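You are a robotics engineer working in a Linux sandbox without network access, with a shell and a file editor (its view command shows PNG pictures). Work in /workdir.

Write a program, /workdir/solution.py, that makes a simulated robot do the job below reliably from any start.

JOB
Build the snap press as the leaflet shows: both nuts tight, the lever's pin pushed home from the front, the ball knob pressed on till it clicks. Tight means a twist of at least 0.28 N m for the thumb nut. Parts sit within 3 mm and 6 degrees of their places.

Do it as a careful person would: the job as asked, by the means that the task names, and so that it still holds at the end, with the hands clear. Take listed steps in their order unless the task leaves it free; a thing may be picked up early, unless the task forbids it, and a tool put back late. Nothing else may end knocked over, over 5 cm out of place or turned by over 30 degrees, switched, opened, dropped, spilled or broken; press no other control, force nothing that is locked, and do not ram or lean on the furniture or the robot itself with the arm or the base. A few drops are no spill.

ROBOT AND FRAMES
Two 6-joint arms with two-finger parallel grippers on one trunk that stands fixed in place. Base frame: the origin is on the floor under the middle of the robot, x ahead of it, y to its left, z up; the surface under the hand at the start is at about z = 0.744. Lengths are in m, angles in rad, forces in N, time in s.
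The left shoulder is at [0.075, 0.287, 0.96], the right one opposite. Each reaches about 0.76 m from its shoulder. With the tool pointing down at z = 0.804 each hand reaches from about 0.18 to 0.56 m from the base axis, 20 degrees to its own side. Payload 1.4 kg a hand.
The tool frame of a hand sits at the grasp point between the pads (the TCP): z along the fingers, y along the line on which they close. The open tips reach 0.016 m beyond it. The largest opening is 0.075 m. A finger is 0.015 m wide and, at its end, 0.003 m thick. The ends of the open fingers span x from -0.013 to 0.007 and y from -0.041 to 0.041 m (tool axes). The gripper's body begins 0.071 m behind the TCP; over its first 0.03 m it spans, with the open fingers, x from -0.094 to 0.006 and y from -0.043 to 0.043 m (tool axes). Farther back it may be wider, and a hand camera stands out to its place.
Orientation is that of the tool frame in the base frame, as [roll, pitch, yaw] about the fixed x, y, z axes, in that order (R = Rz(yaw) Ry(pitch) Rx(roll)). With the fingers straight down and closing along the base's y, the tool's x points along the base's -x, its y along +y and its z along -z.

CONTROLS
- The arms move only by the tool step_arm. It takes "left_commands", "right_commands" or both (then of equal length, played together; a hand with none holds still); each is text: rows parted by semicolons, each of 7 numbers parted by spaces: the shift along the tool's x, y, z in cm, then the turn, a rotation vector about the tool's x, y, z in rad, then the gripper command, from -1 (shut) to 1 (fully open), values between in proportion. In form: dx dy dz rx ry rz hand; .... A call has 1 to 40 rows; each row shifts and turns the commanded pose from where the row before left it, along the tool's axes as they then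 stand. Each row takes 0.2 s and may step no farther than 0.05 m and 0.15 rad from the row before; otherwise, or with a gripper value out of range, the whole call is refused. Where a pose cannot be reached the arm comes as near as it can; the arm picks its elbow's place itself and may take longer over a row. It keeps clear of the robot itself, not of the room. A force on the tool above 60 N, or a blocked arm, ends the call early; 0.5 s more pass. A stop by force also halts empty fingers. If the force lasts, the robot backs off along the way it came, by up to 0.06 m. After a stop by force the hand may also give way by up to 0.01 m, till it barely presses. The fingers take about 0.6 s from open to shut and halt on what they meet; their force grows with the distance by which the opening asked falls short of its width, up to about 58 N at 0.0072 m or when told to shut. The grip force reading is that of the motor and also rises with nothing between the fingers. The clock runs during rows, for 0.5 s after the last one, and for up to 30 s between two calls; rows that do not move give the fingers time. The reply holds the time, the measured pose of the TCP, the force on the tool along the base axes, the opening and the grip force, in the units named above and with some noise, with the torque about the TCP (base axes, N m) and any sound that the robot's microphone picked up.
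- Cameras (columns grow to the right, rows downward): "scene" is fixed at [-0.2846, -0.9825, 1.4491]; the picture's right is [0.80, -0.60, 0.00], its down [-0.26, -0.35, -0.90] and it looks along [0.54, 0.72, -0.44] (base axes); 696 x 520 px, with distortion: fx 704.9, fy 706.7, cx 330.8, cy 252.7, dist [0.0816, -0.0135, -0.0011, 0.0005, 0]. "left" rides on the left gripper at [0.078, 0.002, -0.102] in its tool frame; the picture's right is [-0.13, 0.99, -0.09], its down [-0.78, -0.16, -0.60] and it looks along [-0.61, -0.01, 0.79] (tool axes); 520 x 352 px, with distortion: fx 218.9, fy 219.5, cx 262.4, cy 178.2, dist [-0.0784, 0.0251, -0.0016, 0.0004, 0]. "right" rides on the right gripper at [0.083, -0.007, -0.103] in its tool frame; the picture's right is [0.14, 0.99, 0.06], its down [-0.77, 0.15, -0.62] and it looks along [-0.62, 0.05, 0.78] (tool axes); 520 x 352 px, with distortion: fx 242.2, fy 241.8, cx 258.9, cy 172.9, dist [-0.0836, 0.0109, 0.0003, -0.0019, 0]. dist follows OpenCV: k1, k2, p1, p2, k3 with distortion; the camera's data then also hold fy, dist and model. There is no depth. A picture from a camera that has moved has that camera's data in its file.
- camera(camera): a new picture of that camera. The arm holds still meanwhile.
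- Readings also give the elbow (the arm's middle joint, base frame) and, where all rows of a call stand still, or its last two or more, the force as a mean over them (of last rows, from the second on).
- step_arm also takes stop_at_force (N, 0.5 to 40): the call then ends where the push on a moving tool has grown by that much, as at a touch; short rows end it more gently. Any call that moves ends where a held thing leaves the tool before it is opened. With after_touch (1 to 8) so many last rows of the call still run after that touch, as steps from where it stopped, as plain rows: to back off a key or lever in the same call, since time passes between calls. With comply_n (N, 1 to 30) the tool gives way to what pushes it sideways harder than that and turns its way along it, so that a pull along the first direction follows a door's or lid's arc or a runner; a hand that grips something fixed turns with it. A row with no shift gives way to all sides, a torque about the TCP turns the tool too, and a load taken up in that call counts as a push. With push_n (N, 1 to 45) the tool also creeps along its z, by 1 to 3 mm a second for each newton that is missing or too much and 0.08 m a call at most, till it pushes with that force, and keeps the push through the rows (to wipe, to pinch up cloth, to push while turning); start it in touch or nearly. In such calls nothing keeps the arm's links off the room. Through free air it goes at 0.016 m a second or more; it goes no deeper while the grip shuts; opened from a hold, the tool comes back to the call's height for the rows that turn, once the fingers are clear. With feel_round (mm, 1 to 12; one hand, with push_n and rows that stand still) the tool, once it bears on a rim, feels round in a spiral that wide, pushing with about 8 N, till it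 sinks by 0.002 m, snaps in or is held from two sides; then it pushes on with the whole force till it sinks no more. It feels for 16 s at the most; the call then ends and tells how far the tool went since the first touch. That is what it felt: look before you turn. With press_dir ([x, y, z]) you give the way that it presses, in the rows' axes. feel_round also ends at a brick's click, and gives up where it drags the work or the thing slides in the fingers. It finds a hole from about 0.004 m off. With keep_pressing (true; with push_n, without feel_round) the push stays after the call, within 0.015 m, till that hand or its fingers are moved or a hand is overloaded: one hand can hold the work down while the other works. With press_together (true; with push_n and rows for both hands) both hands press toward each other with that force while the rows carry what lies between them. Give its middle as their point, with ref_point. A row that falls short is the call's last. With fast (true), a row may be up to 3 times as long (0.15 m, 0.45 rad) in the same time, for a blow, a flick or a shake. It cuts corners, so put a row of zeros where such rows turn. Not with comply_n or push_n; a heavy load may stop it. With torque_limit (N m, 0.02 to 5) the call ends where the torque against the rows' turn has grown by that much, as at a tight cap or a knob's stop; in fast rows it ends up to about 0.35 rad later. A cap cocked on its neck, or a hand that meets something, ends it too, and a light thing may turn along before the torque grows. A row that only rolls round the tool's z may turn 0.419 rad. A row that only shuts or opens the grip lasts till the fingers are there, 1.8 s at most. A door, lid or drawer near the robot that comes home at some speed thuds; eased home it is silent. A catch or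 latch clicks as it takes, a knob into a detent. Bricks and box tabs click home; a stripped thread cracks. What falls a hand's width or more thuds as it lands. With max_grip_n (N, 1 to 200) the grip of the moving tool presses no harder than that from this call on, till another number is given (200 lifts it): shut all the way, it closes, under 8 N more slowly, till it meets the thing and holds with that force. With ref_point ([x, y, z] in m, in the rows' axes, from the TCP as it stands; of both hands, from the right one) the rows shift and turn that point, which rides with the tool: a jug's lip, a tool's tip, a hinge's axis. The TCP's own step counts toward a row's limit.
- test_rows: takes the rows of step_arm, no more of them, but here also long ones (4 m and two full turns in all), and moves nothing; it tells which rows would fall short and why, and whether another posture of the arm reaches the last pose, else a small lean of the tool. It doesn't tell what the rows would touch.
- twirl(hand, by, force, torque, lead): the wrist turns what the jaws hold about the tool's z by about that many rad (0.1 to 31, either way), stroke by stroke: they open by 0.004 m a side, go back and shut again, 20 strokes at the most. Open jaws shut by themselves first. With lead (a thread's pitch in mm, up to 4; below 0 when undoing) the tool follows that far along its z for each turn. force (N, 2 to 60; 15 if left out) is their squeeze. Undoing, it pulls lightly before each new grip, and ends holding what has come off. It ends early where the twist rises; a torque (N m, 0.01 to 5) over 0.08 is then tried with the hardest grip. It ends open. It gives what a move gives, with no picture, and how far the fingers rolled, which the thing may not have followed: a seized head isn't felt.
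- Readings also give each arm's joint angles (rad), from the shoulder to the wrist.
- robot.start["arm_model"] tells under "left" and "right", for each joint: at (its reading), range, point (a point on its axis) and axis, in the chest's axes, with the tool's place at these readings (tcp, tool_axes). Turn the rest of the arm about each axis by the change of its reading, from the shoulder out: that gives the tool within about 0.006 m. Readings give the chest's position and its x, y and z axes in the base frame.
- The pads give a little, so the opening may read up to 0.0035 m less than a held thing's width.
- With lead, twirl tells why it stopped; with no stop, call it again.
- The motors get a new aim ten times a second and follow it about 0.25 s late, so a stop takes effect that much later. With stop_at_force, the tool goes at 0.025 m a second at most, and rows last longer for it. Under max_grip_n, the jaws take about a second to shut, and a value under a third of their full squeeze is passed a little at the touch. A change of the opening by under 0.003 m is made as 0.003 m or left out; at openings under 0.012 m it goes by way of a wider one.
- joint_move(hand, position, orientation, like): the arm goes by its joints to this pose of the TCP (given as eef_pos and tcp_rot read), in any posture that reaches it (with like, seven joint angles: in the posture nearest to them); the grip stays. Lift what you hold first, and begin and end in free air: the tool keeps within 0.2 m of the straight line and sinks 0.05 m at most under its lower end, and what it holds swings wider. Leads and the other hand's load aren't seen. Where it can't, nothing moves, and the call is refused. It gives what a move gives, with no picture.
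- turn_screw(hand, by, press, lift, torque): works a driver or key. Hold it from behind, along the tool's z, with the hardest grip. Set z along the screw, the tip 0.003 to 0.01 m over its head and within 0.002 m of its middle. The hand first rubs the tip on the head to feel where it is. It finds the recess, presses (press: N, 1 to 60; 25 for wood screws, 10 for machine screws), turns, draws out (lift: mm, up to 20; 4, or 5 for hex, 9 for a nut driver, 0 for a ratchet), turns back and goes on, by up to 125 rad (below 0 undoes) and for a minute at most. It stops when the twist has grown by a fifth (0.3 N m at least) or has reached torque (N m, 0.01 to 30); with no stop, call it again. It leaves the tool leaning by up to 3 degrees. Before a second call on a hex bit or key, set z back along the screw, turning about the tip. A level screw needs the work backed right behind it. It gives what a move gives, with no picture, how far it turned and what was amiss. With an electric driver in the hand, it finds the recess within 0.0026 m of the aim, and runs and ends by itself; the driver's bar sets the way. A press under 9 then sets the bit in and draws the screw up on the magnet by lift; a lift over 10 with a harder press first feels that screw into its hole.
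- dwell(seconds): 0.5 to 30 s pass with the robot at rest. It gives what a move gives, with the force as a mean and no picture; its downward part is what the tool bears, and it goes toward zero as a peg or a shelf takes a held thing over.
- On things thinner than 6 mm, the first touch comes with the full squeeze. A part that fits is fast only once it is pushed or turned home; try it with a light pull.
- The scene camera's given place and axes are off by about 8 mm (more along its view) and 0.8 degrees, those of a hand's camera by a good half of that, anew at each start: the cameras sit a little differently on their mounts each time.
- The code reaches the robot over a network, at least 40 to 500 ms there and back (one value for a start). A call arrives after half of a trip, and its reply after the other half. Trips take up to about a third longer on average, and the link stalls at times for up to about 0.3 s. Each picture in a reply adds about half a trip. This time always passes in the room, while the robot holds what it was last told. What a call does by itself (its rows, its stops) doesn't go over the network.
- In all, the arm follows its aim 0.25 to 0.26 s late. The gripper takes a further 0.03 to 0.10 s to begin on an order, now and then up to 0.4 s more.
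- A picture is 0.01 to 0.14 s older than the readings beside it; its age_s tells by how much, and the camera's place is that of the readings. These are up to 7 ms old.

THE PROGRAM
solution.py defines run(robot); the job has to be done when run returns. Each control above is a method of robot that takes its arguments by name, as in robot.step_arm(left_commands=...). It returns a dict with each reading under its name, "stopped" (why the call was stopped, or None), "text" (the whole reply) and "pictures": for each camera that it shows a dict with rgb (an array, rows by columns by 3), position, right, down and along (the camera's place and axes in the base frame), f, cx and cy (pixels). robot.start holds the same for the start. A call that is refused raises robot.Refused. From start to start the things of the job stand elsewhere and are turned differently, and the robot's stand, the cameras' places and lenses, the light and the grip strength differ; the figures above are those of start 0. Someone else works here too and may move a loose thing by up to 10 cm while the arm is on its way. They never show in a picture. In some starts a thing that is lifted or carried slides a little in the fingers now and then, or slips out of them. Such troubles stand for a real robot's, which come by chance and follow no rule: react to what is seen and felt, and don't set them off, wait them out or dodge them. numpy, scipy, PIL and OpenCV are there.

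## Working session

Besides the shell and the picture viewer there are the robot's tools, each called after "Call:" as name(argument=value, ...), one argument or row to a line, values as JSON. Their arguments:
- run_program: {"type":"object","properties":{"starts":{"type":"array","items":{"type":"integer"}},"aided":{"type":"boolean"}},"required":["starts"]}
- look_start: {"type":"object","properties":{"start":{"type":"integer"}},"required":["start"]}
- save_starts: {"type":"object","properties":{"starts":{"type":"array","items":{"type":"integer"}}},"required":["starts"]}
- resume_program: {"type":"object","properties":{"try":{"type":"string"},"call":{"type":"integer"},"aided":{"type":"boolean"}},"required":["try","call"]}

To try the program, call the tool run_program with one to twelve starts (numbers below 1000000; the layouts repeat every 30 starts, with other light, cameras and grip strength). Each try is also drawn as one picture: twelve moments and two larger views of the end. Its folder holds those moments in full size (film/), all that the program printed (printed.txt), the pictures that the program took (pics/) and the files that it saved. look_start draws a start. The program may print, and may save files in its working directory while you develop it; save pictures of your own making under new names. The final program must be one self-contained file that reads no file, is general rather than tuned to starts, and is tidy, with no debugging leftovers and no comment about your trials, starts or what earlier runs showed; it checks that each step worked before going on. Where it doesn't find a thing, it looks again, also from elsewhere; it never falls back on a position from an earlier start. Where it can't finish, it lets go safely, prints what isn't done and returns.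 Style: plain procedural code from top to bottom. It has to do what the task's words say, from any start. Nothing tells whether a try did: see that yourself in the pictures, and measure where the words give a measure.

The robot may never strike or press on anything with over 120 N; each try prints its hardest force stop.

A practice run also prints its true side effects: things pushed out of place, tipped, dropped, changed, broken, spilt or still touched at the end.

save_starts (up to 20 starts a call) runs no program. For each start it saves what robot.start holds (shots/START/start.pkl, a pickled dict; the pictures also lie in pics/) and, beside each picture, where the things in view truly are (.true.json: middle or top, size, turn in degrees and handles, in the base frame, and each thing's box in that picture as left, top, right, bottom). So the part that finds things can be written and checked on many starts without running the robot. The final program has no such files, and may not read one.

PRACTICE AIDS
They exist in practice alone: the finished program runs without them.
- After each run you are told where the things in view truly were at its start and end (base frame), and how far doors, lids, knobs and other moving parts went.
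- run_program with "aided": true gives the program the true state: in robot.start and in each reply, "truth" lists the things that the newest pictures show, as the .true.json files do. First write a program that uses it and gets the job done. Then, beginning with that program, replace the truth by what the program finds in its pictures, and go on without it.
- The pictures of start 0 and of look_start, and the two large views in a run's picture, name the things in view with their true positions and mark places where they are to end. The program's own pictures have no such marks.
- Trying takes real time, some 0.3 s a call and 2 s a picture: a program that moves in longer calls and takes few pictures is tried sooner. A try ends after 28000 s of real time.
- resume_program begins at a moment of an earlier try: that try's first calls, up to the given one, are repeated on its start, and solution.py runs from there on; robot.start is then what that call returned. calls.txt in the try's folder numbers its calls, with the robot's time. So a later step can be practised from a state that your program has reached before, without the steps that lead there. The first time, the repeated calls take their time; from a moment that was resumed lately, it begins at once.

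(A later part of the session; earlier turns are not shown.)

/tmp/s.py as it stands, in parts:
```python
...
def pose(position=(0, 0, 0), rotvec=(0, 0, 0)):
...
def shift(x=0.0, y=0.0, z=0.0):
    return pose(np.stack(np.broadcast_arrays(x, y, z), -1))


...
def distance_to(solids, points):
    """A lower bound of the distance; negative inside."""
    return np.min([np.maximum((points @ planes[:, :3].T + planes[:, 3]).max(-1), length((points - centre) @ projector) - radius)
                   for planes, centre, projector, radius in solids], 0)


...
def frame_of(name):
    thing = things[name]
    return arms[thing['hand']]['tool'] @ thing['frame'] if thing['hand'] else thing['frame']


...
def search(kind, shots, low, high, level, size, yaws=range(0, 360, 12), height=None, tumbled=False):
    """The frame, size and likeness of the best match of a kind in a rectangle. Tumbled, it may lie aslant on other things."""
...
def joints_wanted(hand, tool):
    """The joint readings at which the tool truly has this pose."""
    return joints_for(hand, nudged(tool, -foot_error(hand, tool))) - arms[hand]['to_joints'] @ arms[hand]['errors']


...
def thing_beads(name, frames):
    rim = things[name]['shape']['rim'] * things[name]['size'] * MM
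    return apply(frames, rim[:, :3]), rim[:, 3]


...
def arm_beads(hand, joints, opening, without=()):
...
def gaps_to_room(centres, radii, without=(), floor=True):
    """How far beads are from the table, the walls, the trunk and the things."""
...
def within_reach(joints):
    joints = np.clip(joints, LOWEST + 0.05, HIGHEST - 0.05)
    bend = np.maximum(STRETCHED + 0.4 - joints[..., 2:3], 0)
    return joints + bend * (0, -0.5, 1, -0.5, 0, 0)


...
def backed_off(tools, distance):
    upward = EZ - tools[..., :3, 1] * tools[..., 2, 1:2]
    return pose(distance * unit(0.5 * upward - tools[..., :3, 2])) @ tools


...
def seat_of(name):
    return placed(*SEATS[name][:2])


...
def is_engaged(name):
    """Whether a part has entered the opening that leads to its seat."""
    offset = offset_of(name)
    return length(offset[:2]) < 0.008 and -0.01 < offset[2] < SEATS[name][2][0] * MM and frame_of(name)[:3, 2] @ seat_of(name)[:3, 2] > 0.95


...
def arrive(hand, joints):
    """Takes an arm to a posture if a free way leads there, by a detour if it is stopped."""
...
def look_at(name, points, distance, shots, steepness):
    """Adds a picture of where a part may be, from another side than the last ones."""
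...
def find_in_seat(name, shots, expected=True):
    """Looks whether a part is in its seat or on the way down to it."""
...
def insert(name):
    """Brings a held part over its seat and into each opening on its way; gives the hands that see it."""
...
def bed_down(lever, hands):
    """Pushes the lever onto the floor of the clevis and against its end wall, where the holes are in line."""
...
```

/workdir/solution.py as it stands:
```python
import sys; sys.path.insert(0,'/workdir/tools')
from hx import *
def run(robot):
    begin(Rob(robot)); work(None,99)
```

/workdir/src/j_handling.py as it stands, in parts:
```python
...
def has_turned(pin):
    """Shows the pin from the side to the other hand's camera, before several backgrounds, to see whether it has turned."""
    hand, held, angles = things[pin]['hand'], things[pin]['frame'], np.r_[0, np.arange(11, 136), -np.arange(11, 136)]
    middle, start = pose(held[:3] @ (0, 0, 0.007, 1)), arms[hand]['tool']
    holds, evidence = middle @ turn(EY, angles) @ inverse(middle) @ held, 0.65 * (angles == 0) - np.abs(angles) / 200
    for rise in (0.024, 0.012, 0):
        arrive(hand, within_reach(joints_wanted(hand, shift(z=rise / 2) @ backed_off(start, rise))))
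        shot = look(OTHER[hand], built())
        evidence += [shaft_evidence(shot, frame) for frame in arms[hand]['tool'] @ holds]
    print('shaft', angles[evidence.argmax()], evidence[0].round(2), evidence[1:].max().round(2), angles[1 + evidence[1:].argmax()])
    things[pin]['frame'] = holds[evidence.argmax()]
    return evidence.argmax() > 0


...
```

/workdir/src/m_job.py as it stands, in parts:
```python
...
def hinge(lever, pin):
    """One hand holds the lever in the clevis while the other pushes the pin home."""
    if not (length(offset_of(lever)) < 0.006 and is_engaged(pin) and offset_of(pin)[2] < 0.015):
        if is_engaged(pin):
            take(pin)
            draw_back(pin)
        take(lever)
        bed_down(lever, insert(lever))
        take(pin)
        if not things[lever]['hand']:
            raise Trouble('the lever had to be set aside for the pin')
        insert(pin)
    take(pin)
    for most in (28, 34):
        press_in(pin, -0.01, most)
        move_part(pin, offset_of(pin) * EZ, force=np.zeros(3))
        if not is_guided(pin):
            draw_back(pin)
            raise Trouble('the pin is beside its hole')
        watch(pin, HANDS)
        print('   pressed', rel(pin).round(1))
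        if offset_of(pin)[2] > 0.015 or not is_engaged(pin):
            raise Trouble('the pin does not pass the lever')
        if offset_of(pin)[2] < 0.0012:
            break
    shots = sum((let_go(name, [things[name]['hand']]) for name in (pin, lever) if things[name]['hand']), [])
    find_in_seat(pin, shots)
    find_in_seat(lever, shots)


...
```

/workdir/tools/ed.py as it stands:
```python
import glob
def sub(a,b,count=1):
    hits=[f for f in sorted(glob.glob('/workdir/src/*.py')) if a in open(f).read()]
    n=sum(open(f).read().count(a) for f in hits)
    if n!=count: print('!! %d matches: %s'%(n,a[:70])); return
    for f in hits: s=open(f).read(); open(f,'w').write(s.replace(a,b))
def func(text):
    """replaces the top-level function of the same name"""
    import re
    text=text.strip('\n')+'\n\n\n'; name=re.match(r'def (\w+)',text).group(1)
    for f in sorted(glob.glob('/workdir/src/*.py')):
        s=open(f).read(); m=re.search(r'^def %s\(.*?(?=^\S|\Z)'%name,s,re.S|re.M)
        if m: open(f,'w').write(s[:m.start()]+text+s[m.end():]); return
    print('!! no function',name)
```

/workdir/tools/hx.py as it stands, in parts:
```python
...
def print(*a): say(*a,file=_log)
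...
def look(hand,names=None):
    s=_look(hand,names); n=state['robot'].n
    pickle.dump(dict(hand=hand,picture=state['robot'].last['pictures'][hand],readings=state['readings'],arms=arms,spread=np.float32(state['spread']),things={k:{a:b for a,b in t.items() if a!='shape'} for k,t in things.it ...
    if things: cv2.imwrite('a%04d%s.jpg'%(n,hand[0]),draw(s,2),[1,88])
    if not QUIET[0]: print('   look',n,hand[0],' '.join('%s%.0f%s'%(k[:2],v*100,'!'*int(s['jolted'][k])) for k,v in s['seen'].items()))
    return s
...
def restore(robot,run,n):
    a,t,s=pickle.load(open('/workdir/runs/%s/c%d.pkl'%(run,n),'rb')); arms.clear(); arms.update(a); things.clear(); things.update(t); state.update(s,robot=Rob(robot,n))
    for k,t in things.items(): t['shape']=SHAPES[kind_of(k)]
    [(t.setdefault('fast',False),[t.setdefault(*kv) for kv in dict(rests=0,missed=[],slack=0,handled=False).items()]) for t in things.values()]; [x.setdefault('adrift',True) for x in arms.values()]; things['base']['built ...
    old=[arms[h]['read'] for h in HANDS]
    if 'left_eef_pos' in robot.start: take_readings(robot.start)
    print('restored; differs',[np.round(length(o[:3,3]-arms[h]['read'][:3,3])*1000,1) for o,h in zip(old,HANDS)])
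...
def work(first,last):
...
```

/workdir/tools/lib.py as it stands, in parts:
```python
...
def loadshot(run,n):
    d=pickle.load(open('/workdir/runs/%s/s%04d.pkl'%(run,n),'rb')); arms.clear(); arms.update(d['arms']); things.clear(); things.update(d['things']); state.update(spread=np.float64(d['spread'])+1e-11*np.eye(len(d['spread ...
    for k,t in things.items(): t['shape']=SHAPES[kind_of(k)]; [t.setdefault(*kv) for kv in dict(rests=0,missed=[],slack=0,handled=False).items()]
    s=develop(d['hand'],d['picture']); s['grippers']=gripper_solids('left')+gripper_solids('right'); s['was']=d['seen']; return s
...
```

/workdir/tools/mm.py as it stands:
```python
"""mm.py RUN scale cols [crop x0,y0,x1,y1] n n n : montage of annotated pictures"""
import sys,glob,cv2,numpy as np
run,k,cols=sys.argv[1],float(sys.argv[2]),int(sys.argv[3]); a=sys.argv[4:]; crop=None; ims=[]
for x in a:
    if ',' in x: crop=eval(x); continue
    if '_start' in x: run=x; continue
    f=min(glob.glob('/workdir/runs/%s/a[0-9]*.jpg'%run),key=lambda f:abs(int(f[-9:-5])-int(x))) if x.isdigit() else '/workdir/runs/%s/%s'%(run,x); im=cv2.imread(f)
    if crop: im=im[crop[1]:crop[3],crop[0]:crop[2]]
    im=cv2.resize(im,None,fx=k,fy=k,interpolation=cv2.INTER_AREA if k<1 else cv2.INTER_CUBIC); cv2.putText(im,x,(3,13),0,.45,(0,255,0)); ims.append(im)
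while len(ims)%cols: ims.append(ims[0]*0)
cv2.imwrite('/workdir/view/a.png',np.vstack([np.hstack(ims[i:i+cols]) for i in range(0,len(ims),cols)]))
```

View /workdir/view/a.png

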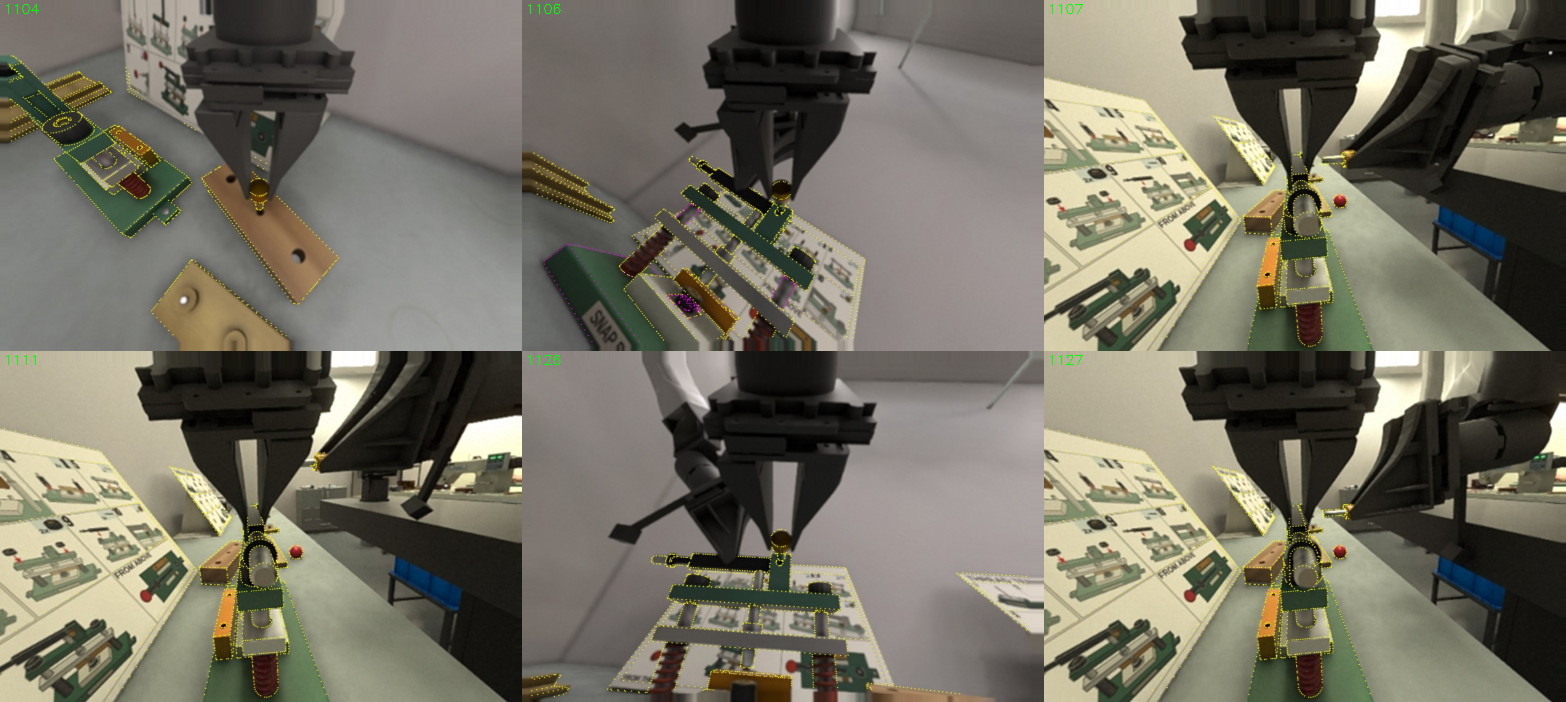

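```bash
cd /workdir; sed -n 1,28p src/h_grasps.py; sed -n 44,126p src/h_grasps.py; sed -n 146,290p src/h_grasps.py
```

```text
# ---------------------------------------------------------------- grasps

PAD = 0.01
ROUND = turn(EZ, np.arange(0, 360, 15))
TWO_WAYS = turn(EZ, [0, 180])
# For each kind: the turns that leave it as it is, and its pinches as (point in mm, closing axis, width, cost).
PINCHES = {
    'die table': (TWO_WAYS, [((0, y, 10), EX, 52, abs(y) / 60) for y in (0, 14, -14, 28, -28)]
                  + [((x, 28.2, z), EY, 27.5, z / 16) for x, z in ((0, 10.5), (3.5, 12), (-3.5, 12))]),
    'lower die': (ROUND, [((0, 0, 9.5), EX, 22, 0), ((0, 0, 5), EX, 22, 0.5), ((0, 0, 12), EX, 22, 0.5), ((0, 0, -9), EX, 11.5, 1),
                          ((0, 0, -1), EZ, 24, 3)]),
    'fence': (TWO_WAYS, [((0, y, 23), EX, 16, abs(y) / 60) for y in (0, 16, -16, 32, -32)]
              + [((0, y, 13.5), EZ, 27, 0.5) for y in (0, 25)]),
    'spring': (ROUND, [((0, 0, 36), EX, 20.4, 0), ((0, 0, 43), EX, 20.4, 0.3), ((0, 0, 12), EX, 20.4, 3), ((0, 0, 25), EZ, 50, 5)]),
    'guide bar': (TWO_WAYS, [((0, y, z), EX, 30, abs(y) / 60 + z / 30) for y in (0, 20, -20, 40, -40) for z in (4, 10)]
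                  + [((0, y, 6), EZ, 12, 1) for y in (18, -18)]),
    'ram': (ROUND, [((0, 0, 42), EX, 12, 0), ((0, 0, 54), EX, 12, 0.3), ((0, 3, 36), EX, 12, 0.6), ((0, 0, 4), EX, 20, 3)]),
    'head': (pose()[None], [((0, y, z), EX, 30, abs(y + 5) / 60 + z / 60) for y in (-45, -25, -5, 15, 35) for z in (4, 10)]
             + [((0, -25, 46), EX, 24, 0.2)] + [((x, -25, 51), EY, 24, 0.2 + abs(x) / 20) for x in (0, 6, -6)]
             + [((0, y, 7), EZ, 14, 0.6) for y in (10, 30)]),
    'nut': (ROUND, [((0, 0, 10), EX, 28, 0), ((5, 0, 6.5), EZ, 13, 4)]),
    'lever': (turn(EY, [0, 180]), [((0, y, z), axis, width, abs(y - 62) / 80 + z / 10)
                                   for y in (45, 62, 80, 98) for z, axis, width in ((0, EX, 10), (5, EX, 10), (0, EZ, 18))]),
    'pin': (ROUND, [((0, 0, 9.5), EX, 17.5, 0), ((0, 0, 12.5), EX, 17.5, 0.5), ((0, 0, -17), EX, 7.6, 2)]),
    'knob': (ROUND, [((0, 0, 11.5), EX, 33.2, 0), ((0, 0, 14), EX, 33.2, 0.4)]),
}
# For each part, in the leaflet's order: what it sits on, its place there, and the heights over
# that place (mm) at which it has to find an opening on its way down.
ON_PEGS = {'lower die': 13, 'ram': 26, 'pin': 27, 'spring': 6, 'nut': 6}
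NEVER_STAND = {'lower die': 68, 'ram': 94, 'pin': 90}
HINGE_HANDS = {'lever': 'left', 'pin': 'right'}
COLLAR = np.array([0, 135.5, 0])
JAW_PLAY = 0.005
PASSING, DARING = 12, 7
SWIVELS = (0, 10, -10, 20, -20, 30, -30, 45, -45, 55, -55)
SKEWS = {'die table': (SWIVELS, (0,)), 'fence': (SWIVELS, (0, 14, -14, 26, -26))}


def fingers_clear(name, hand, tools, openings):
    """How far the open gripper keeps from a thing at these poses in its frame."""
    size = things[name]['size'] * MM
    centres, radii = gripper_beads(hand, openings)
    return (distance_to(things[name]['shape']['solids'], apply(tools, centres) / size) * size - radii).min(1)


def grasps_of(name, hand):
    """Tool poses in the thing's frame, with their widths and costs."""
    size = things[name]['size'] * MM
    symmetries, pinches = PINCHES[kind_of(name)]
    which, flip, tilt = grid(range(len(pinches)), (0,) if symmetries is ROUND else (0, 180), np.arange(0, 360, 7.5))
    points, axes, widths, costs = [np.array(column, float)[which] for column in zip(*pinches)]
    tools = pose(points * size, np.cross(EY, axes) * np.pi / 2) @ turn(EZ, flip) @ turn(EY, tilt) @ shift(z=-PAD)
    free = fingers_clear(name, hand, tools, widths * size + 2 * JAW_PLAY) > 0.001
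    if name == 'lever':
        # The fingers must not shut on the collar, which is wider than the bar.
        centres, radii = gripper_beads(hand, widths * size)
        free &= (widths > 16) | ((length(apply(tools, centres) - COLLAR * size) - radii).min(1) > 0.0125)
    return tools[free], widths[free] * size, costs[free]


def backed_off(tools, distance):
    upward = EZ - tools[..., :3, 1] * tools[..., 2, 1:2]
    return pose(distance * unit(0.5 * upward - tools[..., :3, 2])) @ tools


def rest_posture(hand):
    return arms[hand]['joints'] if any(map(is_engaged, held_by(hand))) else PARKED[hand]


def postures_meanwhile(hand, name):
    """Where an arm is while the other brings a part to its seat: at rest, or at the hinge with its other part."""
    for held in set(held_by(hand)) - {name}:
        return joints_wanted(hand, over_seat(held, np.outer((0, 0.03), EZ)))
    if name == 'lever' and hand == HINGE_HANDS['pin']:
        (costs,), (tools,) = costs_at('pin', hand, seat_of('pin')[None], np.zeros(3), *grasps_of('pin', hand)[:2])
        return joints_wanted(hand, tools[[costs.argmin()]])
    return rest_posture(hand)[None]


def cost_of(name, hand, tools, openings, lifts, beside=None, slack=0):
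    """How hard it is to reach tool poses with open fingers, and to raise the thing by lifts from there.
    The beads are larger than the arm; slack gives up some of that margin."""
    ease = np.minimum((0.3 - tools[:, 2, 2]) * 5, 1)
    beside = rest_posture(OTHER[hand])[None] if beside is None else beside
    stages = [tools, backed_off(tools, 0.035), pose(lifts) @ tools]
    possible = np.flatnonzero(ease > 0)
    for stage in stages:
        ease[possible] = np.minimum(ease[possible], room_to_move(joints_wanted(hand, stage[possible])) / 0.2 + slack / 2)
        possible = np.flatnonzero(ease > 0)
    for stage in stages:
        for part in np.array_split(possible, len(possible) // 1500 + 1) if len(possible) else ():
            gaps, radii = gaps_of(hand, joints_wanted(hand, stage[part]), openings[part], [name] + held_by(hand), beside)
            ease[part] = np.minimum(ease[part], (gaps / np.minimum(radii, 0.015)).min(1) + slack)
        possible = np.flatnonzero(ease > 0)
    facing = (tools[:, :2, 0] * unit(tools[:, :2, 3] - FOOT[hand][:2])).sum(1)
    return np.where(ease > 0, 0.5 / np.maximum(ease, 0.01) - 0.5 + 0.6 * (1 + tools[:, 2, 2]) + 0.1 * (1 + facing), np.inf)


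def repeat_costs(tools, failed):
    return sum(1.5 * ((np.abs(tools - tool) * (1, 1, 1, 10)).max((-2, -1)) < 0.3) for tool in failed)


def costs_at(name, hand, frames, rise, grasps, widths, beside=None, slack=0):
    """The cost of each grasp with the thing at each frame, and the tool poses that go with it."""
    tools = (frames[:, None] @ PINCHES[kind_of(name)][0])[:, None] @ grasps[:, None]
    openings = np.broadcast_to(widths[:, None] + 2 * JAW_PLAY, tools.shape[:3])
    costs = cost_of(name, hand, tools.reshape(-1, 4, 4), openings.ravel(), rise, beside, slack).reshape(tools.shape[:3])
    costs += repeat_costs(tools, things[name]['tried'])
    return costs.min(2), np.take_along_axis(tools, costs.argmin(2)[..., None, None, None], 2)[:, :, 0]


def costs_at_seat(name, hand, grasps, widths, slack):
    seat, rise = seat_of(name), (SEATS[name][2][0] + (20 if name == 'pin' else 10)) * MM
    costs, tools = costs_at(name, hand, seat[None], seat[:3, 2] * rise, grasps, widths, postures_meanwhile(OTHER[hand], name), slack)
    return costs[0] + (0 if HINGE_HANDS.get(name, hand) == hand else np.inf), tools[0]


def slack_for(name):
    """Next to none, unless even the best grasp is cramped at the seat."""
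    lowest = min(costs_at_seat(name, hand, *grasps_of(name, hand)[:2], 0)[0].min() for hand in HANDS)
    return min(lowest / 12, 0.25)


def lift_for(name):
    return EZ * (ON_PEGS.get(kind_of(name), 0) + 15) * MM * (not is_engaged(name))


def resting_places(name):
    """Frames in which the thing could be set down on a free part of the table."""
    kind, thing = kind_of(name), things[name]
    count = len(PINCHES[kind][0])
    x, y = grid(np.arange(-0.14, 0.15, 0.02), np.arange(-0.46, 0.45, 0.02))
    x, y = x + RANDOM.uniform(-0.01, 0.01, len(x)), y + RANDOM.uniform(-0.01, 0.01, len(x))
    up, yaws = frame_of(name)[2, :3], turn(EZ, np.arange(0, 360, 30))
    if kind in NEVER_STAND:
        stances = list(yaws @ turn(EX, NEVER_STAND[kind]))
    else:
        stances = list(yaws[:12 if kind == 'lever' else -(-12 // count)])
        stances += list(yaws @ turn(EY, -90 * np.sign(up[0]))) * bool(abs(up[0]) > 0.8 and count < 3)
    places = []
    for rest in np.array(stances) @ pose(-thing['shape']['middle'] * MM):
        frames = frame_of('base') @ shift(x, y, -thing_beads(name, rest)[0][:, 2].min()) @ rest
        centres, radii = thing_beads(name, frames)
        room = np.minimum(gaps_to_room(centres, radii, [name], floor=False), apply(inverse(frame_of('base')), centres)[..., 0] - TABLE_FRONT).min(1)
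        reach = np.sort([length(frames[:, :2, 3] - at[:2]) for at in FOOT.values()], 0)
        merit = np.where(room > 0.012, 8 * room - np.abs(reach[0] - 0.38) - 0.5 * np.abs(reach[1] - 0.38), -1)
        places += list(frames[best_apart(merit, np.c_[x, y] / 0.06, 8 if len(stances) == 1 else 3)])
    return np.array(places).reshape(-1, 4, 4)


def onward_costs(name, regrasp, aside=False):
    """For each hand its grasps, their widths and what it costs to reach the seat with them; also
    resting places and what it costs to reach the seat from these."""
    options, places = {}, resting_places(name) if regrasp else np.zeros((0, 4, 4))
    for hand in HANDS:
        grasps, widths, costs = grasps_of(name, hand)
        if set(held_by(hand)) <= {name}:
            at_seat = costs_at_seat(name, hand, grasps, widths, things[name]['slack'])[0]
            options[hand] = dict(grasps=grasps, widths=widths, own=costs, onward=2 * (costs + at_seat))
    from_place = np.full(len(places), np.inf)
    if len(places):
        sunk = shift(z=-0.0025 * (name == 'lever')) @ places
        at_place = {hand: costs_at(name, hand, sunk, 0.02 * EZ, option['grasps'], option['widths'])[0] for hand, option in options.items()}
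        for toll in (0, 0, np.inf if aside else 0):
            from_place = np.min([(at_place[hand] + option['onward']).min(1) for hand, option in options.items()], 0)
            from_place += np.clip(things[name]['rests'] + 1, 2, 8)
            for hand, option in options.items():
                option['onward'] = np.minimum(option['onward'] + toll, option['own'] + (at_place[hand] + from_place[:, None]).min(0))
    return options, places, from_place


def first_hold(name, hand, option, darings=(0,), swivels=(0,), leans=(0,)):
    """A hand's best hold on a thing where it lies. Fingers that come askew turn the thing into line as they shut;
    daring ones open less and reach less deep."""
    frame, symmetries = frame_of(name), PINCHES[kind_of(name)][0]
    which, turned, daring, swivel, lean = grid(range(len(option['grasps'])), range(len(symmetries)), darings, swivels, leans)
    grasps, widths, skew = symmetries[turned] @ option['grasps'][which], option['widths'][which], np.hypot(swivel, lean) * DEG
    tools = frame @ grasps @ shift(z=PAD)
    turns = (np.outer(swivel, EZ) + lean[:, None] * np.cross(tools[:, :3, 1], EZ)) * DEG
    tools = nudged(tools, np.c_[0 * turns, turns]) @ shift(z=-PAD)
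    openings = np.minimum((widths + 2 * JAW_PLAY - 0.006 * daring + 0.02 * np.sin(skew)) / np.cos(skew), OPEN)
    deeper = shift(z=widths / 2 * np.tan(np.abs(lean) * DEG) - 0.0035 * daring)
    tools, grasps = tools @ deeper, grasps @ deeper
    costs = cost_of(name, hand, tools, openings, lift_for(name)) + option['onward'][which] + 6 * skew + DARING * daring
    costs += repeat_costs(tools, things[name]['missed'])
    for best in np.argsort(costs):
        entry = inverse(frame) @ tools[best]
        swung = gaps_to_room(*thing_beads(name, np.array([frame, tools[best] @ inverse(grasps[best])])), [name], floor=False).min(1)
        if not skew[best] or np.isinf(costs[best]) or fingers_clear(name, hand, entry, openings[best]) > 0.0015 and swung[1] > min(swung[0], 0.002):
            return dict(cost=costs[best], hand=hand, grasp=grasps[best], width=widths[best], entry=entry, opening=openings[best])


def choose_grasp(name, aside=False):
    """The hold that best begins a thing's way to its seat; aside, that way leads by a resting place."""
    for regrasp in (aside, True):
        options = onward_costs(name, regrasp, aside)[0]
        options, variants = (with_passing(name, options), [(0, 1), *SKEWS.get(name, ())]) if regrasp else (options, ())
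        hold = min((first_hold(name, hand, option, *variants) for hand, option in options.items()), key=lambda hold: hold['cost'])
        if hold['cost'] < 3 or regrasp:
            return hold


def fingers_apart(hand, grasps, openings, other_grasp, other_opening):
    """How far a gripper keeps, in each of these grasps, from the other gripper on the same thing."""
    (centres, radii), ((others,), _) = gripper_beads(hand, openings), gripper_beads(OTHER[hand], other_opening)
    gaps = (cdist(apply(grasps, centres).reshape(-1, 3), apply(other_grasp, others)) - radii).min(1)
    return (gaps.reshape(len(grasps), -1) - radii).min(1)


def with_passing(name, options):
    """The options if the part may also be passed to the other hand in the air, which needs room for a good grasp."""
    passed = {}
    for hand, option in options.items():
        taker = options.get(OTHER[hand])
        rest, good = np.full(len(option['own']), 14 if taker else 6), np.flatnonzero(taker['onward'] < 14) if taker else []
        for k in RANDOM.choice(good, 50) if len(good) else ():
            grasp = RANDOM.choice(PINCHES[kind_of(name)][0]) @ taker['grasps'][k]
            apart = fingers_apart(hand, option['grasps'], option['widths'] + JAW_PLAY, grasp, taker['widths'][k] + 3 * JAW_PLAY)
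            rest = np.minimum(rest, taker['onward'][k] + 0.03 / np.clip(apart, 0.001, 0.015) - 2)
        passed[hand] = dict(option, onward=np.minimum(option['onward'], PASSING + option['own'] + rest))
    return passed


def meeting(name, limit):
    """The posture in which a held part is best offered to the other hand, and that hand's hold on it."""
    giver, held, count = things[name]['hand'], things[name]['frame'], 40000
    taker, symmetries = OTHER[giver], PINCHES[kind_of(name)][0]
    option = with_passing(name, onward_costs(name, True)[0])[taker]
    which, turned = grid(range(len(option['grasps'])), range(len(symmetries)))
    grasps, widths = symmetries[turned] @ option['grasps'][which], option['widths'][which]
    apart = fingers_apart(taker, grasps, widths + 3 * JAW_PLAY, inverse(held), arms[giver]['width'] + JAW_PLAY)
    costs = np.where(apart > 0.002, option['onward'][which] + 0.02 / np.clip(apart, 0.002, 0.015), 1000)
    picks = RANDOM.choice(np.argsort(costs)[:max((costs < 1000).sum(), 1)], count)
    given = pose(RANDOM.uniform((0.28, -0.1, 0.95), (0.46, 0.1, 1.15), (count, 3)))
    given = given @ pointing(*RANDOM.uniform((-120, 0, -110), (120, 105, 110), (count, 3)).T)
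    taken = given @ held @ grasps[picks]
    offers, takes = [joints_wanted(hand, np.stack([tools, backed_off(tools, 0.035)], 1)) for hand, tools in ((giver, given), (taker, taken))]
    room = np.minimum(room_to_move(offers), room_to_move(takes)).min(1)
    costs = np.where(room > 0.05, costs[picks] + 0.3 / np.clip(room, 0.05, 0.4), 1000)
    for k in np.argsort(costs)[:min((costs < limit).sum(), 400)]:
        hold = dict(hand=taker, grasp=grasps[picks[k]], entry=grasps[picks[k]], width=widths[picks[k]], opening=widths[picks[k]] + 3 * JAW_PLAY)
        gaps, sizes = gaps_of(taker, takes[k], hold['opening'], [name], offers[k])
        if (gaps > 0.5 * sizes - 0.003).all() and gaps_to_room(*arm_beads(giver, offers[k], arms[giver]['width'])).min() > 0.02:
            print('meeting', name, giver, costs[k].round(1), option['onward'][which][picks[k]].round(1), (apart[picks[k]] * 1000).round(1), room[k].round(2))
            return offers[k, 0], hold
    return None, None
```

```bash
cd /workdir; cat tools/resume.sh; cat tools/hx.py | cut -c1-220; sed -n '1104,1132p' runs/052_start120/calls.txt | tr '\n' ';'; python tools/mm.py 052_start120 0.45 3 1104 1106 1107 1111 1126 1127
```

```text
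#!/bin/bash
# resume.sh RUN CALL FROM TO : writes a dev solution.py that goes on from a checkpoint with STEPS[FROM:TO]
cat > /workdir/solution.py <<F
import sys; sys.path.insert(0,'/workdir/tools')
from hx import *
def run(robot):
    restore(robot,'$1',$2); work($3,$4)
F
"""dev harness: counts calls, saves annotated pictures and checkpoints"""
import os; os.environ['OMP_NUM_THREADS']='1'
import lib
from lib import *
_log=open('log.txt','w',1); say=print
def print(*a): say(*a,file=_log)
lib.print=print
class Rob:
    def __init__(s,r,n=0): s.r=r; s.n=n; s.start=r.start; s.Refused=r.Refused; s.truth={}; s.last=None
    def __getattr__(s,k):
        f=getattr(s.r,k)
        def g(**a):
            o=f(**a); s.n+=1; s.last=o
            for t in o.get('truth') or []: s.truth[t['name']]=t
            if k!='camera':
                ex=[l for l in o['text'].split('\n') if l and 'joints allow' not in l and not l.startswith(('time','left_','right_','chest','stops so far','head pan'))]
                if ex or o['stopped']: print('   [%d]'%s.n,o['stopped'] or '',' | '.join(ex)[:300])
            return o
        return g
_look=lib.look
QUIET=[0]
def look(hand,names=None):
    s=_look(hand,names); n=state['robot'].n
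    pickle.dump(dict(hand=hand,picture=state['robot'].last['pictures'][hand],readings=state['readings'],arms=arms,spread=np.float32(state['spread']),things={k:{a:b for a,b in t.items() if a!='shape'} for k,t in things.it
    if things: cv2.imwrite('a%04d%s.jpg'%(n,hand[0]),draw(s,2),[1,88])
    if not QUIET[0]: print('   look',n,hand[0],' '.join('%s%.0f%s'%(k[:2],v*100,'!'*int(s['jolted'][k])) for k,v in s['seen'].items()))
    return s
lib.look=look
def save(tag=''):
    n=state['robot'].n; print('CHECKPOINT',n,tag,'t=%.0f'%state['readings']['time'])
    pickle.dump((arms,{k:{a:b for a,b in t.items() if a!='shape'} for k,t in things.items()},{k:v for k,v in state.items() if k not in('robot','shots')}),open('c%d.pkl'%n,'wb'))
def restore(robot,run,n):
    a,t,s=pickle.load(open('/workdir/runs/%s/c%d.pkl'%(run,n),'rb')); arms.clear(); arms.update(a); things.clear(); things.update(t); state.update(s,robot=Rob(robot,n))
    for k,t in things.items(): t['shape']=SHAPES[kind_of(k)]
    [(t.setdefault('fast',False),[t.setdefault(*kv) for kv in dict(rests=0,missed=[],slack=0,handled=False).items()]) for t in things.values()]; [x.setdefault('adrift',True) for x in arms.values()]; things['base']['built
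    old=[arms[h]['read'] for h in HANDS]
    if 'left_eef_pos' in robot.start: take_readings(robot.start)
    print('restored; differs',[np.round(length(o[:3,3]-arms[h]['read'][:3,3])*1000,1) for o,h in zip(old,HANDS)])
TN={'die table':'die table','fence':'edge fence','guide bar':'guide bar','head':'press head','lever':'press lever','knob':'ball knob','rack':'pin rack','peg board':'peg board','parts board':'parts board','spring':'return
def rel(name):
    """pose of a thing against its seat, mm and degrees"""
    d=difference(inverse(seat_of(name))@frame_of(name),pose()); return np.r_[d[:3]*1000,d[3:]/DEG].round(2)
lib.rel=rel; lib.save=save
def work(first,last):
    t0=time.time()
    try:
        if first is None: survey()
        for k,step in list(enumerate(STEPS))[first:last]:
            save('%d %s'%(k,step[-1])); carry_out(*step)
        if last>=len(STEPS): say('BUILT'); print('BUILT'); stand_clear('right'); stand_clear('left')
    except Trouble as e: say(e); print('STOPPED',e); save('stop'); stand_clear('right'); stand_clear('left')
    except Exception:
        import traceback; say(traceback.format_exc()[-300:]); print('CRASH',traceback.format_exc())
    save('end'); say(round(time.time()-t0))
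1104 1959.1 s camera;1105 1967.6 s step_arm;1106 1967.7 s camera;1107 1968.3 s camera;1108 1969.9 s step_arm;1109 1973.9 s step_arm;1110 1974.8 s joint_move;1111 1974.9 s camera;1112 1977.2 s step_arm;1113 1979.0 s step_arm;1114 1981.7 s step_arm;1115 1988.0 s step_arm;1116 1989.1 s joint_move;1117 1993.5 s step_arm;1118 1993.6 s camera;1119 1994.1 s camera;1120 1996.2 s step_arm;1121 1997.8 s step_arm;1122 1999.2 s step_arm;1123 1999.3 s camera;1124 1999.8 s camera;1125 2006.0 s step_arm;1126 2006.1 s camera;1127 2006.9 s camera;1128 2008.2 s step_arm;1129 2010.5 s step_arm;1130 2013.7 s step_arm;1131 2019.0 s step_arm;1132 2021.2 s step_arm;
```

View /workdir/view/a.png

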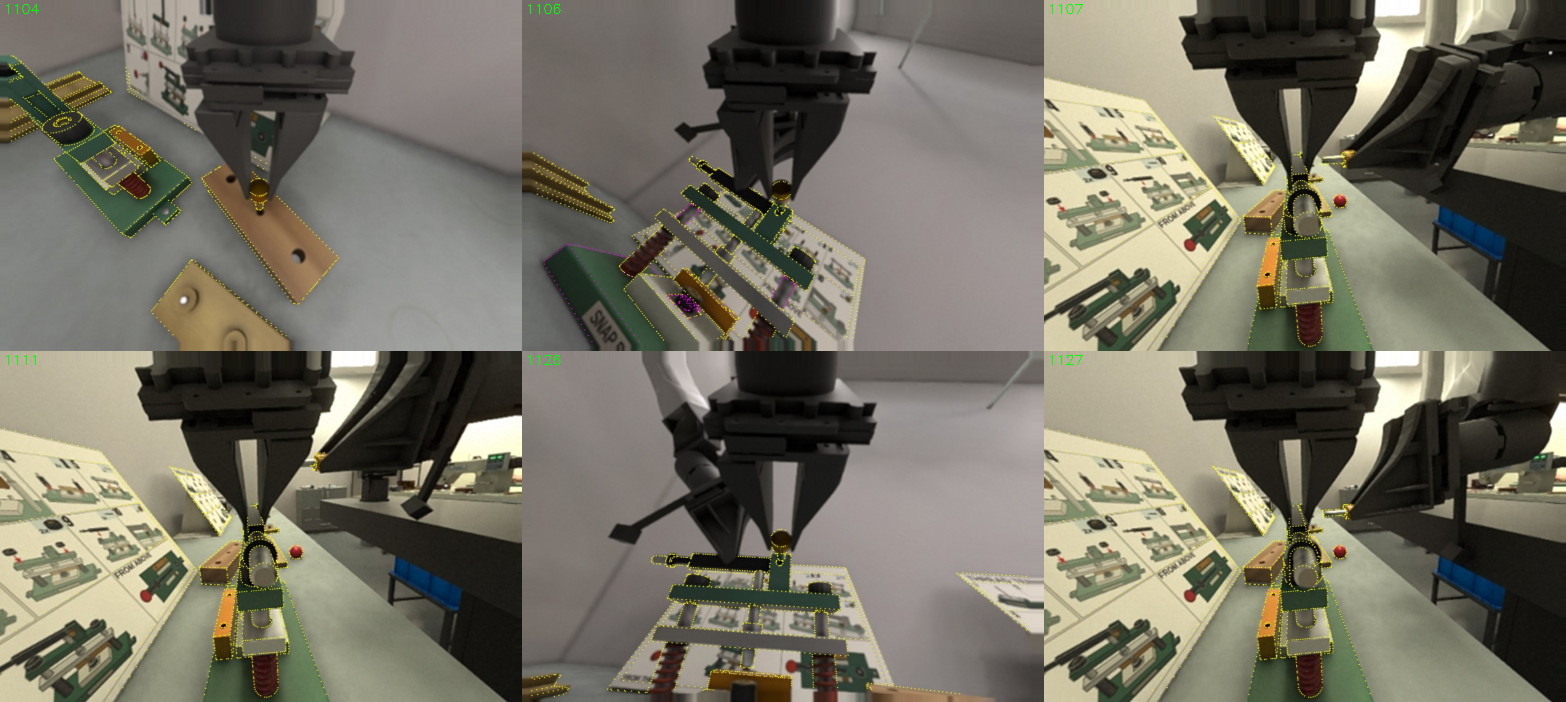

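```bash
cd /workdir/tools; grep -c "robot's body" ../runs/05[012]_*/log.txt | grep -v ":0"; grep -c "other arm" ../runs/05[012]_*/log.txt | grep -v ":0"; cat > /tmp/a.py <<'E'
from lib import *
for n in (1107,1111,1127):
    s=loadshot('052_start120',n); a=arms['right']; start=a['tool']
    print(n,a['joints'],start[:3,3],a['read'][:3,3])
    for rise in (0,0.006,0.012,0.024):
        q=within_reach(joints_wanted('right',shift(z=rise/2)@backed_off(start,rise)))
        c,r=arm_beads('right',q[None],a['width']); g=distance_to(TRUNK,c[0]/MM)*MM-r; k=g.argmin()
        e=a['errors'].copy(); a['errors']=e*0; c2,r=arm_beads('right',q[None],a['width']); a['errors']=e; g2=distance_to(TRUNK,c2[0]/MM)*MM-r; k2=g2.argmin()
        print('  ',rise,'true gap %.1f bead %d/%d r%.0f'%(g[k]*1000,k,len(g),r[k]*1000),c[0,k],'nominal gap %.1f bead %d'%(g2[k2]*1000,k2),c2[0,k2], (shift(z=rise/2)@backed_off(start,rise)-start)[:3,3])
print(len(FINGER_BEADS)*2,len(PALM_BEADS))
E
python - < /tmp/a.py
```

```text
../runs/050_start87/log.txt:1
../runs/050_start89/log.txt:30
../runs/051_start104/log.txt:4
../runs/051_start119/log.txt:4
../runs/052_start110/log.txt:4
../runs/052_start120/log.txt:9
../runs/052_start147/log.txt:3
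../runs/050_start89/log.txt:3
../runs/051_start101/log.txt:1
1107 [ 1.271  0.449  0.807 -0.739 -1.268 -0.024] [ 0.32  -0.018  0.888] [ 0.316 -0.009  0.887]
   0 true gap 12.4 bead 73/108 r34 [0.206 0.01  0.939] nominal gap 10.1 bead 80 [ 0.191 -0.059  0.823] [0. 0. 0.]
   0.006 true gap 9.8 bead 80/108 r21 [ 0.191 -0.065  0.829] nominal gap 4.9 bead 80 [ 0.186 -0.057  0.828] [-0.005  0.001  0.006]
   0.012 true gap 4.5 bead 80/108 r21 [ 0.186 -0.064  0.834] nominal gap -0.3 bead 80 [ 0.181 -0.056  0.834] [-0.01   0.003  0.011]
   0.024 true gap -6.0 bead 80/108 r21 [ 0.175 -0.061  0.845] nominal gap -10.7 bead 80 [ 0.17  -0.054  0.846] [-0.021  0.006  0.022]
1111 [ 1.319  0.285  0.736 -0.454 -1.331  0.122] [ 0.306 -0.008  0.937] [0.302 0.    0.938]
   0 true gap 1.5 bead 80/108 r21 [ 0.183 -0.046  0.865] nominal gap -3.3 bead 80 [ 0.178 -0.04   0.866] [0. 0. 0.]
   0.006 true gap -3.7 bead 80/108 r21 [ 0.177 -0.045  0.871] nominal gap -8.5 bead 80 [ 0.172 -0.039  0.872] [-0.005  0.001  0.006]
   0.012 true gap -8.9 bead 80/108 r21 [ 0.172 -0.044  0.877] nominal gap -13.7 bead 80 [ 0.167 -0.038  0.878] [-0.01   0.003  0.011]
   0.024 true gap -19.3 bead 80/108 r21 [ 0.162 -0.041  0.888] nominal gap -23.9 bead 80 [ 0.157 -0.036  0.89 ] [-0.021  0.005  0.023]
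1127 [ 1.243  0.367  0.955 -0.878 -1.168  0.429] [ 0.318 -0.018  0.884] [ 0.313 -0.007  0.883]
   0 true gap 12.1 bead 80/108 r21 [ 0.193 -0.027  0.806] nominal gap 5.1 bead 80 [ 0.186 -0.018  0.806] [0. 0. 0.]
   0.006 true gap 7.1 bead 80/108 r21 [ 0.188 -0.027  0.812] nominal gap 0.1 bead 80 [ 0.181 -0.019  0.812] [-0.005 -0.     0.006]
   0.012 true gap 2.0 bead 80/108 r21 [ 0.183 -0.027  0.818] nominal gap -4.9 bead 80 [ 0.176 -0.019  0.819] [-0.01  -0.     0.013]
   0.024 true gap -8.1 bead 80/108 r21 [ 0.173 -0.027  0.831] nominal gap -14.8 bead 80 [ 0.166 -0.02   0.832] [-0.02  -0.     0.025]
64 12
```

```bash
cd /workdir; python - <<'E'
import glob,re
for f in sorted(glob.glob('runs/05[012]_*/log.txt')+glob.glob('runs/04[0135]_*/log.txt')+glob.glob('runs/03[78]_*/log.txt')):
    L=[re.sub(' +',' ',l.strip()) for l in open(f) if not l.startswith('       [') and 'look' not in l and 'stroke' not in l]
    for i,l in enumerate(L):
        if 'slipped out' in l:
            pre=[x for x in L[max(0,i-4):i] if not x.startswith('[')][-1][:22]
            row=re.search(r'row (\d+)',L[i-1]); nx=[k for k in range(i,len(L)) if L[k].startswith(('pick','STOPPED'))]
            fn=[x for x in L[i:nx[0]] if x.startswith('find_near')] if nx else []
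            print(f[5:-8],l[18:-12],'|',pre,'| row',row and row.group(1),'| searches',len(fn),re.findall(r'\] (\[.*?\])',fn[-1])[0] if fn else '')
E
```

```text
037_start31 die table | aside die table 8.7 | row 22 | searches 9 [0.377 0.131 0.735]
037_start31 ram | grip ram right w 12.0  | row 10 | searches 4 [ 0.566 -0.242 0.772]
037_start31 head | carry head 0.1 | row 10 | searches 1 [0.48 0.293 0.735]
038_start35 lever | carry lever 0.2 | row 4 | searches 2 [0.449 0.438 0.759]
038_start53 fence | carry fence 0.5 | row 6 | searches 1 [ 0.563 -0.434 0.737]
038_start53 fence | carry fence 2.9 | row 4 | searches 3 [0.363 0.075 0.742]
038_start55 spring 2 | carry spring 2 0.2 | row 13 | searches 1 [ 0.37 -0.151 0.749]
040_start35 fence | grip fence right w 15. | row 5 | searches 1 [ 0.348 -0.401 0.74 ]
040_start35 fence | grip fence right w 15. | row 5 | searches 1 [ 0.348 -0.401 0.739]
040_start35 guide bar | carry guide bar 0.1 | row 5 | searches 1 [0.433 0.351 0.756]
040_start40 fence | carry fence 2.1 | row 8 | searches 2 [0.422 0.012 0.748]
040_start50 head | carry head 0.0 | row 4 | searches 1 [0.487 0.432 0.749]
041_start40 head | grip head left w 27.8  | row 5 | searches 1 [0.398 0.032 0.739]
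041_start56 pin | grip pin right w 16.4  | row 8 | searches 1 [ 0.505 -0.084 0.782]
041_start58 lever | aside lever 4.0 | row 3 | searches 1 [0.391 0.314 0.762]
041_start66 fence | aside fence 3.0 | row 6 | searches 1 [ 0.242 -0.421 0.734]
041_start66 pin | carry lever 0.2 | row 3 | searches 2 [ 0.309 -0.311 0.745]
041_start66 pin | carry lever 1.7 | row 14 | searches 1 [ 0.297 -0.369 0.745]
043_start68 head | grip head right w 29.5 | row 5 | searches 1 [0.373 0.08 0.743]
043_start68 lever | carry lever 0.8 | row 4 | searches 1 [0.466 0.236 0.753]
043_start68 lever | aside lever 3.9 | row 13 | searches 1 [ 0.388 -0.034 0.753]
043_start73 guide bar | carry guide bar 0.1 | row 16 | searches 3 [0.382 0.413 0.764]
043_start75 die table | aside die table 5.0 | row 6 | searches 1 [0.492 0.261 0.745]
043_start75 spring 2 | carry spring 2 0.2 | row 5 | searches 1 [ 0.414 -0.008 0.75 ]
045_start109 fence | aside fence 3.2 | row 17 | searches 2 [ 0.434 -0.393 0.747]
045_start77 die table | aside die table 3.7 | row 6 | searches 1 [0.634 0.347 0.741]
045_start77 knob | carry knob 0.3 | row 4 | searches 1 [ 0.384 -0.154 0.74 ]
045_start80 die table | carry die table 1.1 | row 23 | searches 1 [0.472 0.096 0.741]
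045_start98 die table | aside die table 5.4 | row 4 | searches 1 [0.62 0.266 0.742]
050_start89 lever | carry lever 0.1 | row 7 | searches 2 [0.293 0.15 0.738]
050_start92 fence | aside fence 14.6 | row 6 | searches 2 [ 0.37 -0.019 0.751]
050_start92 fence | meeting fence left 27. | row 10 | searches 10 [0.335 0.02 0.744]
050_start94 fence | aside fence 4.8 | row 4 | searches 1 [ 0.6 -0.347 0.734]
050_start94 lever | carry lever 0.5 | row 4 | searches 1 [0.541 0.126 0.742]
050_start94 knob | carry knob 0.3 | row 3 | searches 1 [0.602 0.086 0.746]
051_start102 fence | aside fence 2.9 | row 18 | searches 1 [ 0.385 -0.023 0.746]
051_start117 fence | aside fence 3.5 | row 4 | searches 2 [0.282 0.182 0.741]
051_start123 spring 1 | carry spring 1 0.3 0.0 | row 7 | searches 3 [ 0.475 -0.209 0.76 ]
051_start126 lever | aside lever 8.6 | row 6 | searches 2 [0.331 0.42 0.757]
052_start111 knob | carry knob 0.3 0.0 | row 4 | searches 2 [0.381 0.17 0.739]
052_start113 die table | aside die table 3.5 | row 24 | searches 1 [ 0.377 -0.087 0.733]
052_start120 pin | Trying again: the righ | row 19 | searches 15 [0.17 0.281 0.765]
052_start120 lever | aside lever 15.6 | row 4 | searches 7 [0.301 0.05 0.749]
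052_start120 lever | aside lever 17.4 | row 8 | searches 7 [0.224 0.03 0.748]
052_start120 lever | meeting lever right 7. | row 12 | searches 7 [ 0.309 -0.014 0.748]
052_start128 ram | grip ram right w 11.8  | row 10 | searches 1 [ 0.513 -0.362 0.779]
052_start139 fence | aside fence 3.3 | row 4 | searches 1 [ 0.413 -0.382 0.738]
052_start139 fence | aside fence 3.4 | row 4 | searches 2 [ 0.435 -0.386 0.746]
```

```bash
cd /workdir/tools; grep -c "farthest" ../src/j_handling.py; cat > /tmp/a.py <<'E'
from ed import *
sub("""    middle, start = pose(held[:3] @ (0, 0, 0.007, 1)), arms[hand]['tool']
""","""    middle, rises = pose(held[:3] @ (0, 0, 0.007, 1)), np.linspace(0, 0.024, 9)
""")
sub("""    for rise in (0.024, 0.012, 0):
        arrive(hand, within_reach(joints_wanted(hand, shift(z=rise / 2) @ backed_off(start, rise))))
""","""    views = within_reach(joints_wanted(hand, shift(z=rises / 2) @ backed_off(arms[hand]['tool'], rises[:, None])))
    farthest = np.cumprod(gaps_to_room(*arm_beads(hand, views[1:], arms[hand]['width'])).min(1) > 0.008).sum()
    for view in views[[farthest, farthest // 2, 0]]:
        arrive(hand, view)
""")
sub("""        bed_down(lever, insert(lever))
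""","""        bed_down(lever, HANDS if is_engaged(lever) and things[pin]['hand'] else insert(lever))
""")
sub("""    find_in_seat(pin, shots)
    find_in_seat(lever, shots)
""","""    # The pin may have slid back in the fingers; only a view from above tells how deep it sits.
    look_at(pin, thing_beads(pin, seat_of(pin))[0], 0.12, shots, 0.9)
    find_in_seat(pin, shots[-1:])
    find_in_seat(lever, shots)
""")
E
python - < /tmp/a.py; cat > /tmp/a.py <<'E'
from lib import *
import re,glob
for f in sorted(glob.glob('/workdir/runs/05[12]_*/log.txt')):
    L=open(f).read(); m=re.search(r'carry pin.*\n.*look \d+ r.*\n.*look (\d+) l',L)
    if not m: continue
    loadshot(f.split('/')[3],int(m.group(1))); hand='right'; rises=np.linspace(0,.024,9)
    views = within_reach(joints_wanted(hand, shift(z=rises / 2) @ backed_off(arms[hand]['tool'], rises[:, None])))
    print(f.split('/')[3],frame_of('base')[:2,3],(gaps_to_room(*arm_beads(hand, views, arms[hand]['width'])).min(1)*1000).round(), re.findall(r'shaft .*',L)[:2], L[m.end():m.end()+900].count("robot's body"))
E
python - < /tmp/a.py
```

```text
0
051_start101 [0.463 0.004] [19. 21. 23. 25. 28. 30. 32. 34. 36.] ['shaft 0 2.08 0.52 -11'] 0
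051_start102 [0.433 0.109] [18. 20. 22. 23. 21. 19. 18. 16. 14.] ['shaft 0 1.63 0.44 -11'] 0
051_start104 [0.396 0.081] [15. 14. 12. 10.  7.  5.  2. -0. -3.] ['shaft 0 1.75 0.39 -11'] 4
051_start106 [0.451 0.011] [17. 19. 21. 23. 25. 27. 29. 32. 34.] ['shaft 0 2.03 0.64 -11'] 0
051_start119 [0.355 0.159] [14. 14. 14. 14. 14. 13. 13. 16. 20.] ['shaft 0 0.92 0.61 -11'] 0
051_start122 [0.516 0.031] [17. 19. 22. 24. 26. 28. 30. 33. 35.] ['shaft 0 0.94 0.46 14'] 0
051_start123 [0.432 0.097] [15. 18. 20. 22. 24. 26. 28. 26. 24.] ['shaft 0 1.22 0.89 -106'] 0
051_start126 [0.422 0.034] [15. 13. 12. 10.  8.  6.  5.  3.  5.] ['shaft 0 1.39 0.42 11'] 0
051_start130 [ 0.518 -0.004] [15. 18. 21. 23. 26. 28. 31. 34. 36.] ['shaft 0 2.43 0.96 -125'] 0
051_start97 [ 0.455 -0.   ] [14. 17. 19. 22. 24. 26. 29. 31. 33.] ['shaft 0 2.16 0.76 11'] 0
051_start99 [0.486 0.029] [20. 23. 25. 27. 29. 31. 34. 36. 38.] ['shaft 0 2.28 0.59 -101'] 0
052_start107 [0.472 0.038] [19. 22. 24. 26. 28. 30. 33. 35. 37.] ['shaft 0 2.44 0.44 -96'] 0
052_start108 [ 0.434 -0.072] [15. 17. 19. 22. 22. 20. 18. 16. 14.] ['shaft 0 1.59 0.28 -11'] 0
052_start110 [0.389 0.141] [10. 11.  8.  6.  3.  0. -2. -5. -8.] ['shaft 0 1.61 0.31 -11'] 4
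052_start111 [ 0.43  -0.007] [17. 19. 21. 24. 26. 27. 25. 22. 20.] ['shaft 0 2.31 0.29 -106'] 0
052_start112 [ 0.402 -0.029] [15. 18. 17. 14. 12.  9.  7.  4.  2.] ['shaft 0 0.65 0.43 -109'] 0
052_start113 [ 0.494 -0.016] [20. 22. 24. 26. 28. 31. 33. 35. 37.] ['shaft 0 1.75 0.57 -100'] 0
052_start120 [0.393 0.008] [12. 12. 10.  7.  5.  2. -1. -3. -6.] [] 5
052_start128 [ 0.464 -0.029] [17. 19. 21. 23. 25. 27. 29. 31. 33.] ['shaft 0 1.0 0.49 11', 'shaft 0 1.52 0.45 -11'] 0
052_start133 [0.466 0.08 ] [16. 18. 20. 22. 24. 27. 29. 31. 33.] ['shaft 0 2.33 1.32 11'] 0
052_start135 [0.453 0.122] [15. 17. 19. 21. 23. 25. 27. 29. 31.] ['shaft 0 1.78 0.98 -11'] 0
052_start139 [0.376 0.044] [ 9. 12. 11. 10.  9.  7.  6.  5.  4.] ['shaft 0 0.65 -0.06 11'] 0
052_start147 [0.396 0.102] [14. 14. 12.  9.  7.  4.  2. -1. -3.] ['shaft 0 2.44 0.64 11'] 3
```

```bash
cd /workdir/tools; python - <<'E'
from ed import *
sub(".min(1) > 0.008).sum()",".min(1) > 0.0065).sum()")
E
cd ..; cat > solution.py <<'F'
import sys; sys.path.insert(0,'/workdir/tools')
from hx import *
def run(robot):
    restore(robot,'052_start128',1130)
    things['pin']['built']=things['lever']['built']=False
    shots=[look('left',['base','head'])]; shots.insert(0,dict(camera=seat_of('pin')@shift(z=.15)))
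    look_at('pin', thing_beads('pin', seat_of('pin'))[0], 0.12, shots, 0.9)
    find_in_seat('pin', shots[-1:])
    work(10,12)
F
```

```text
(no output)
```

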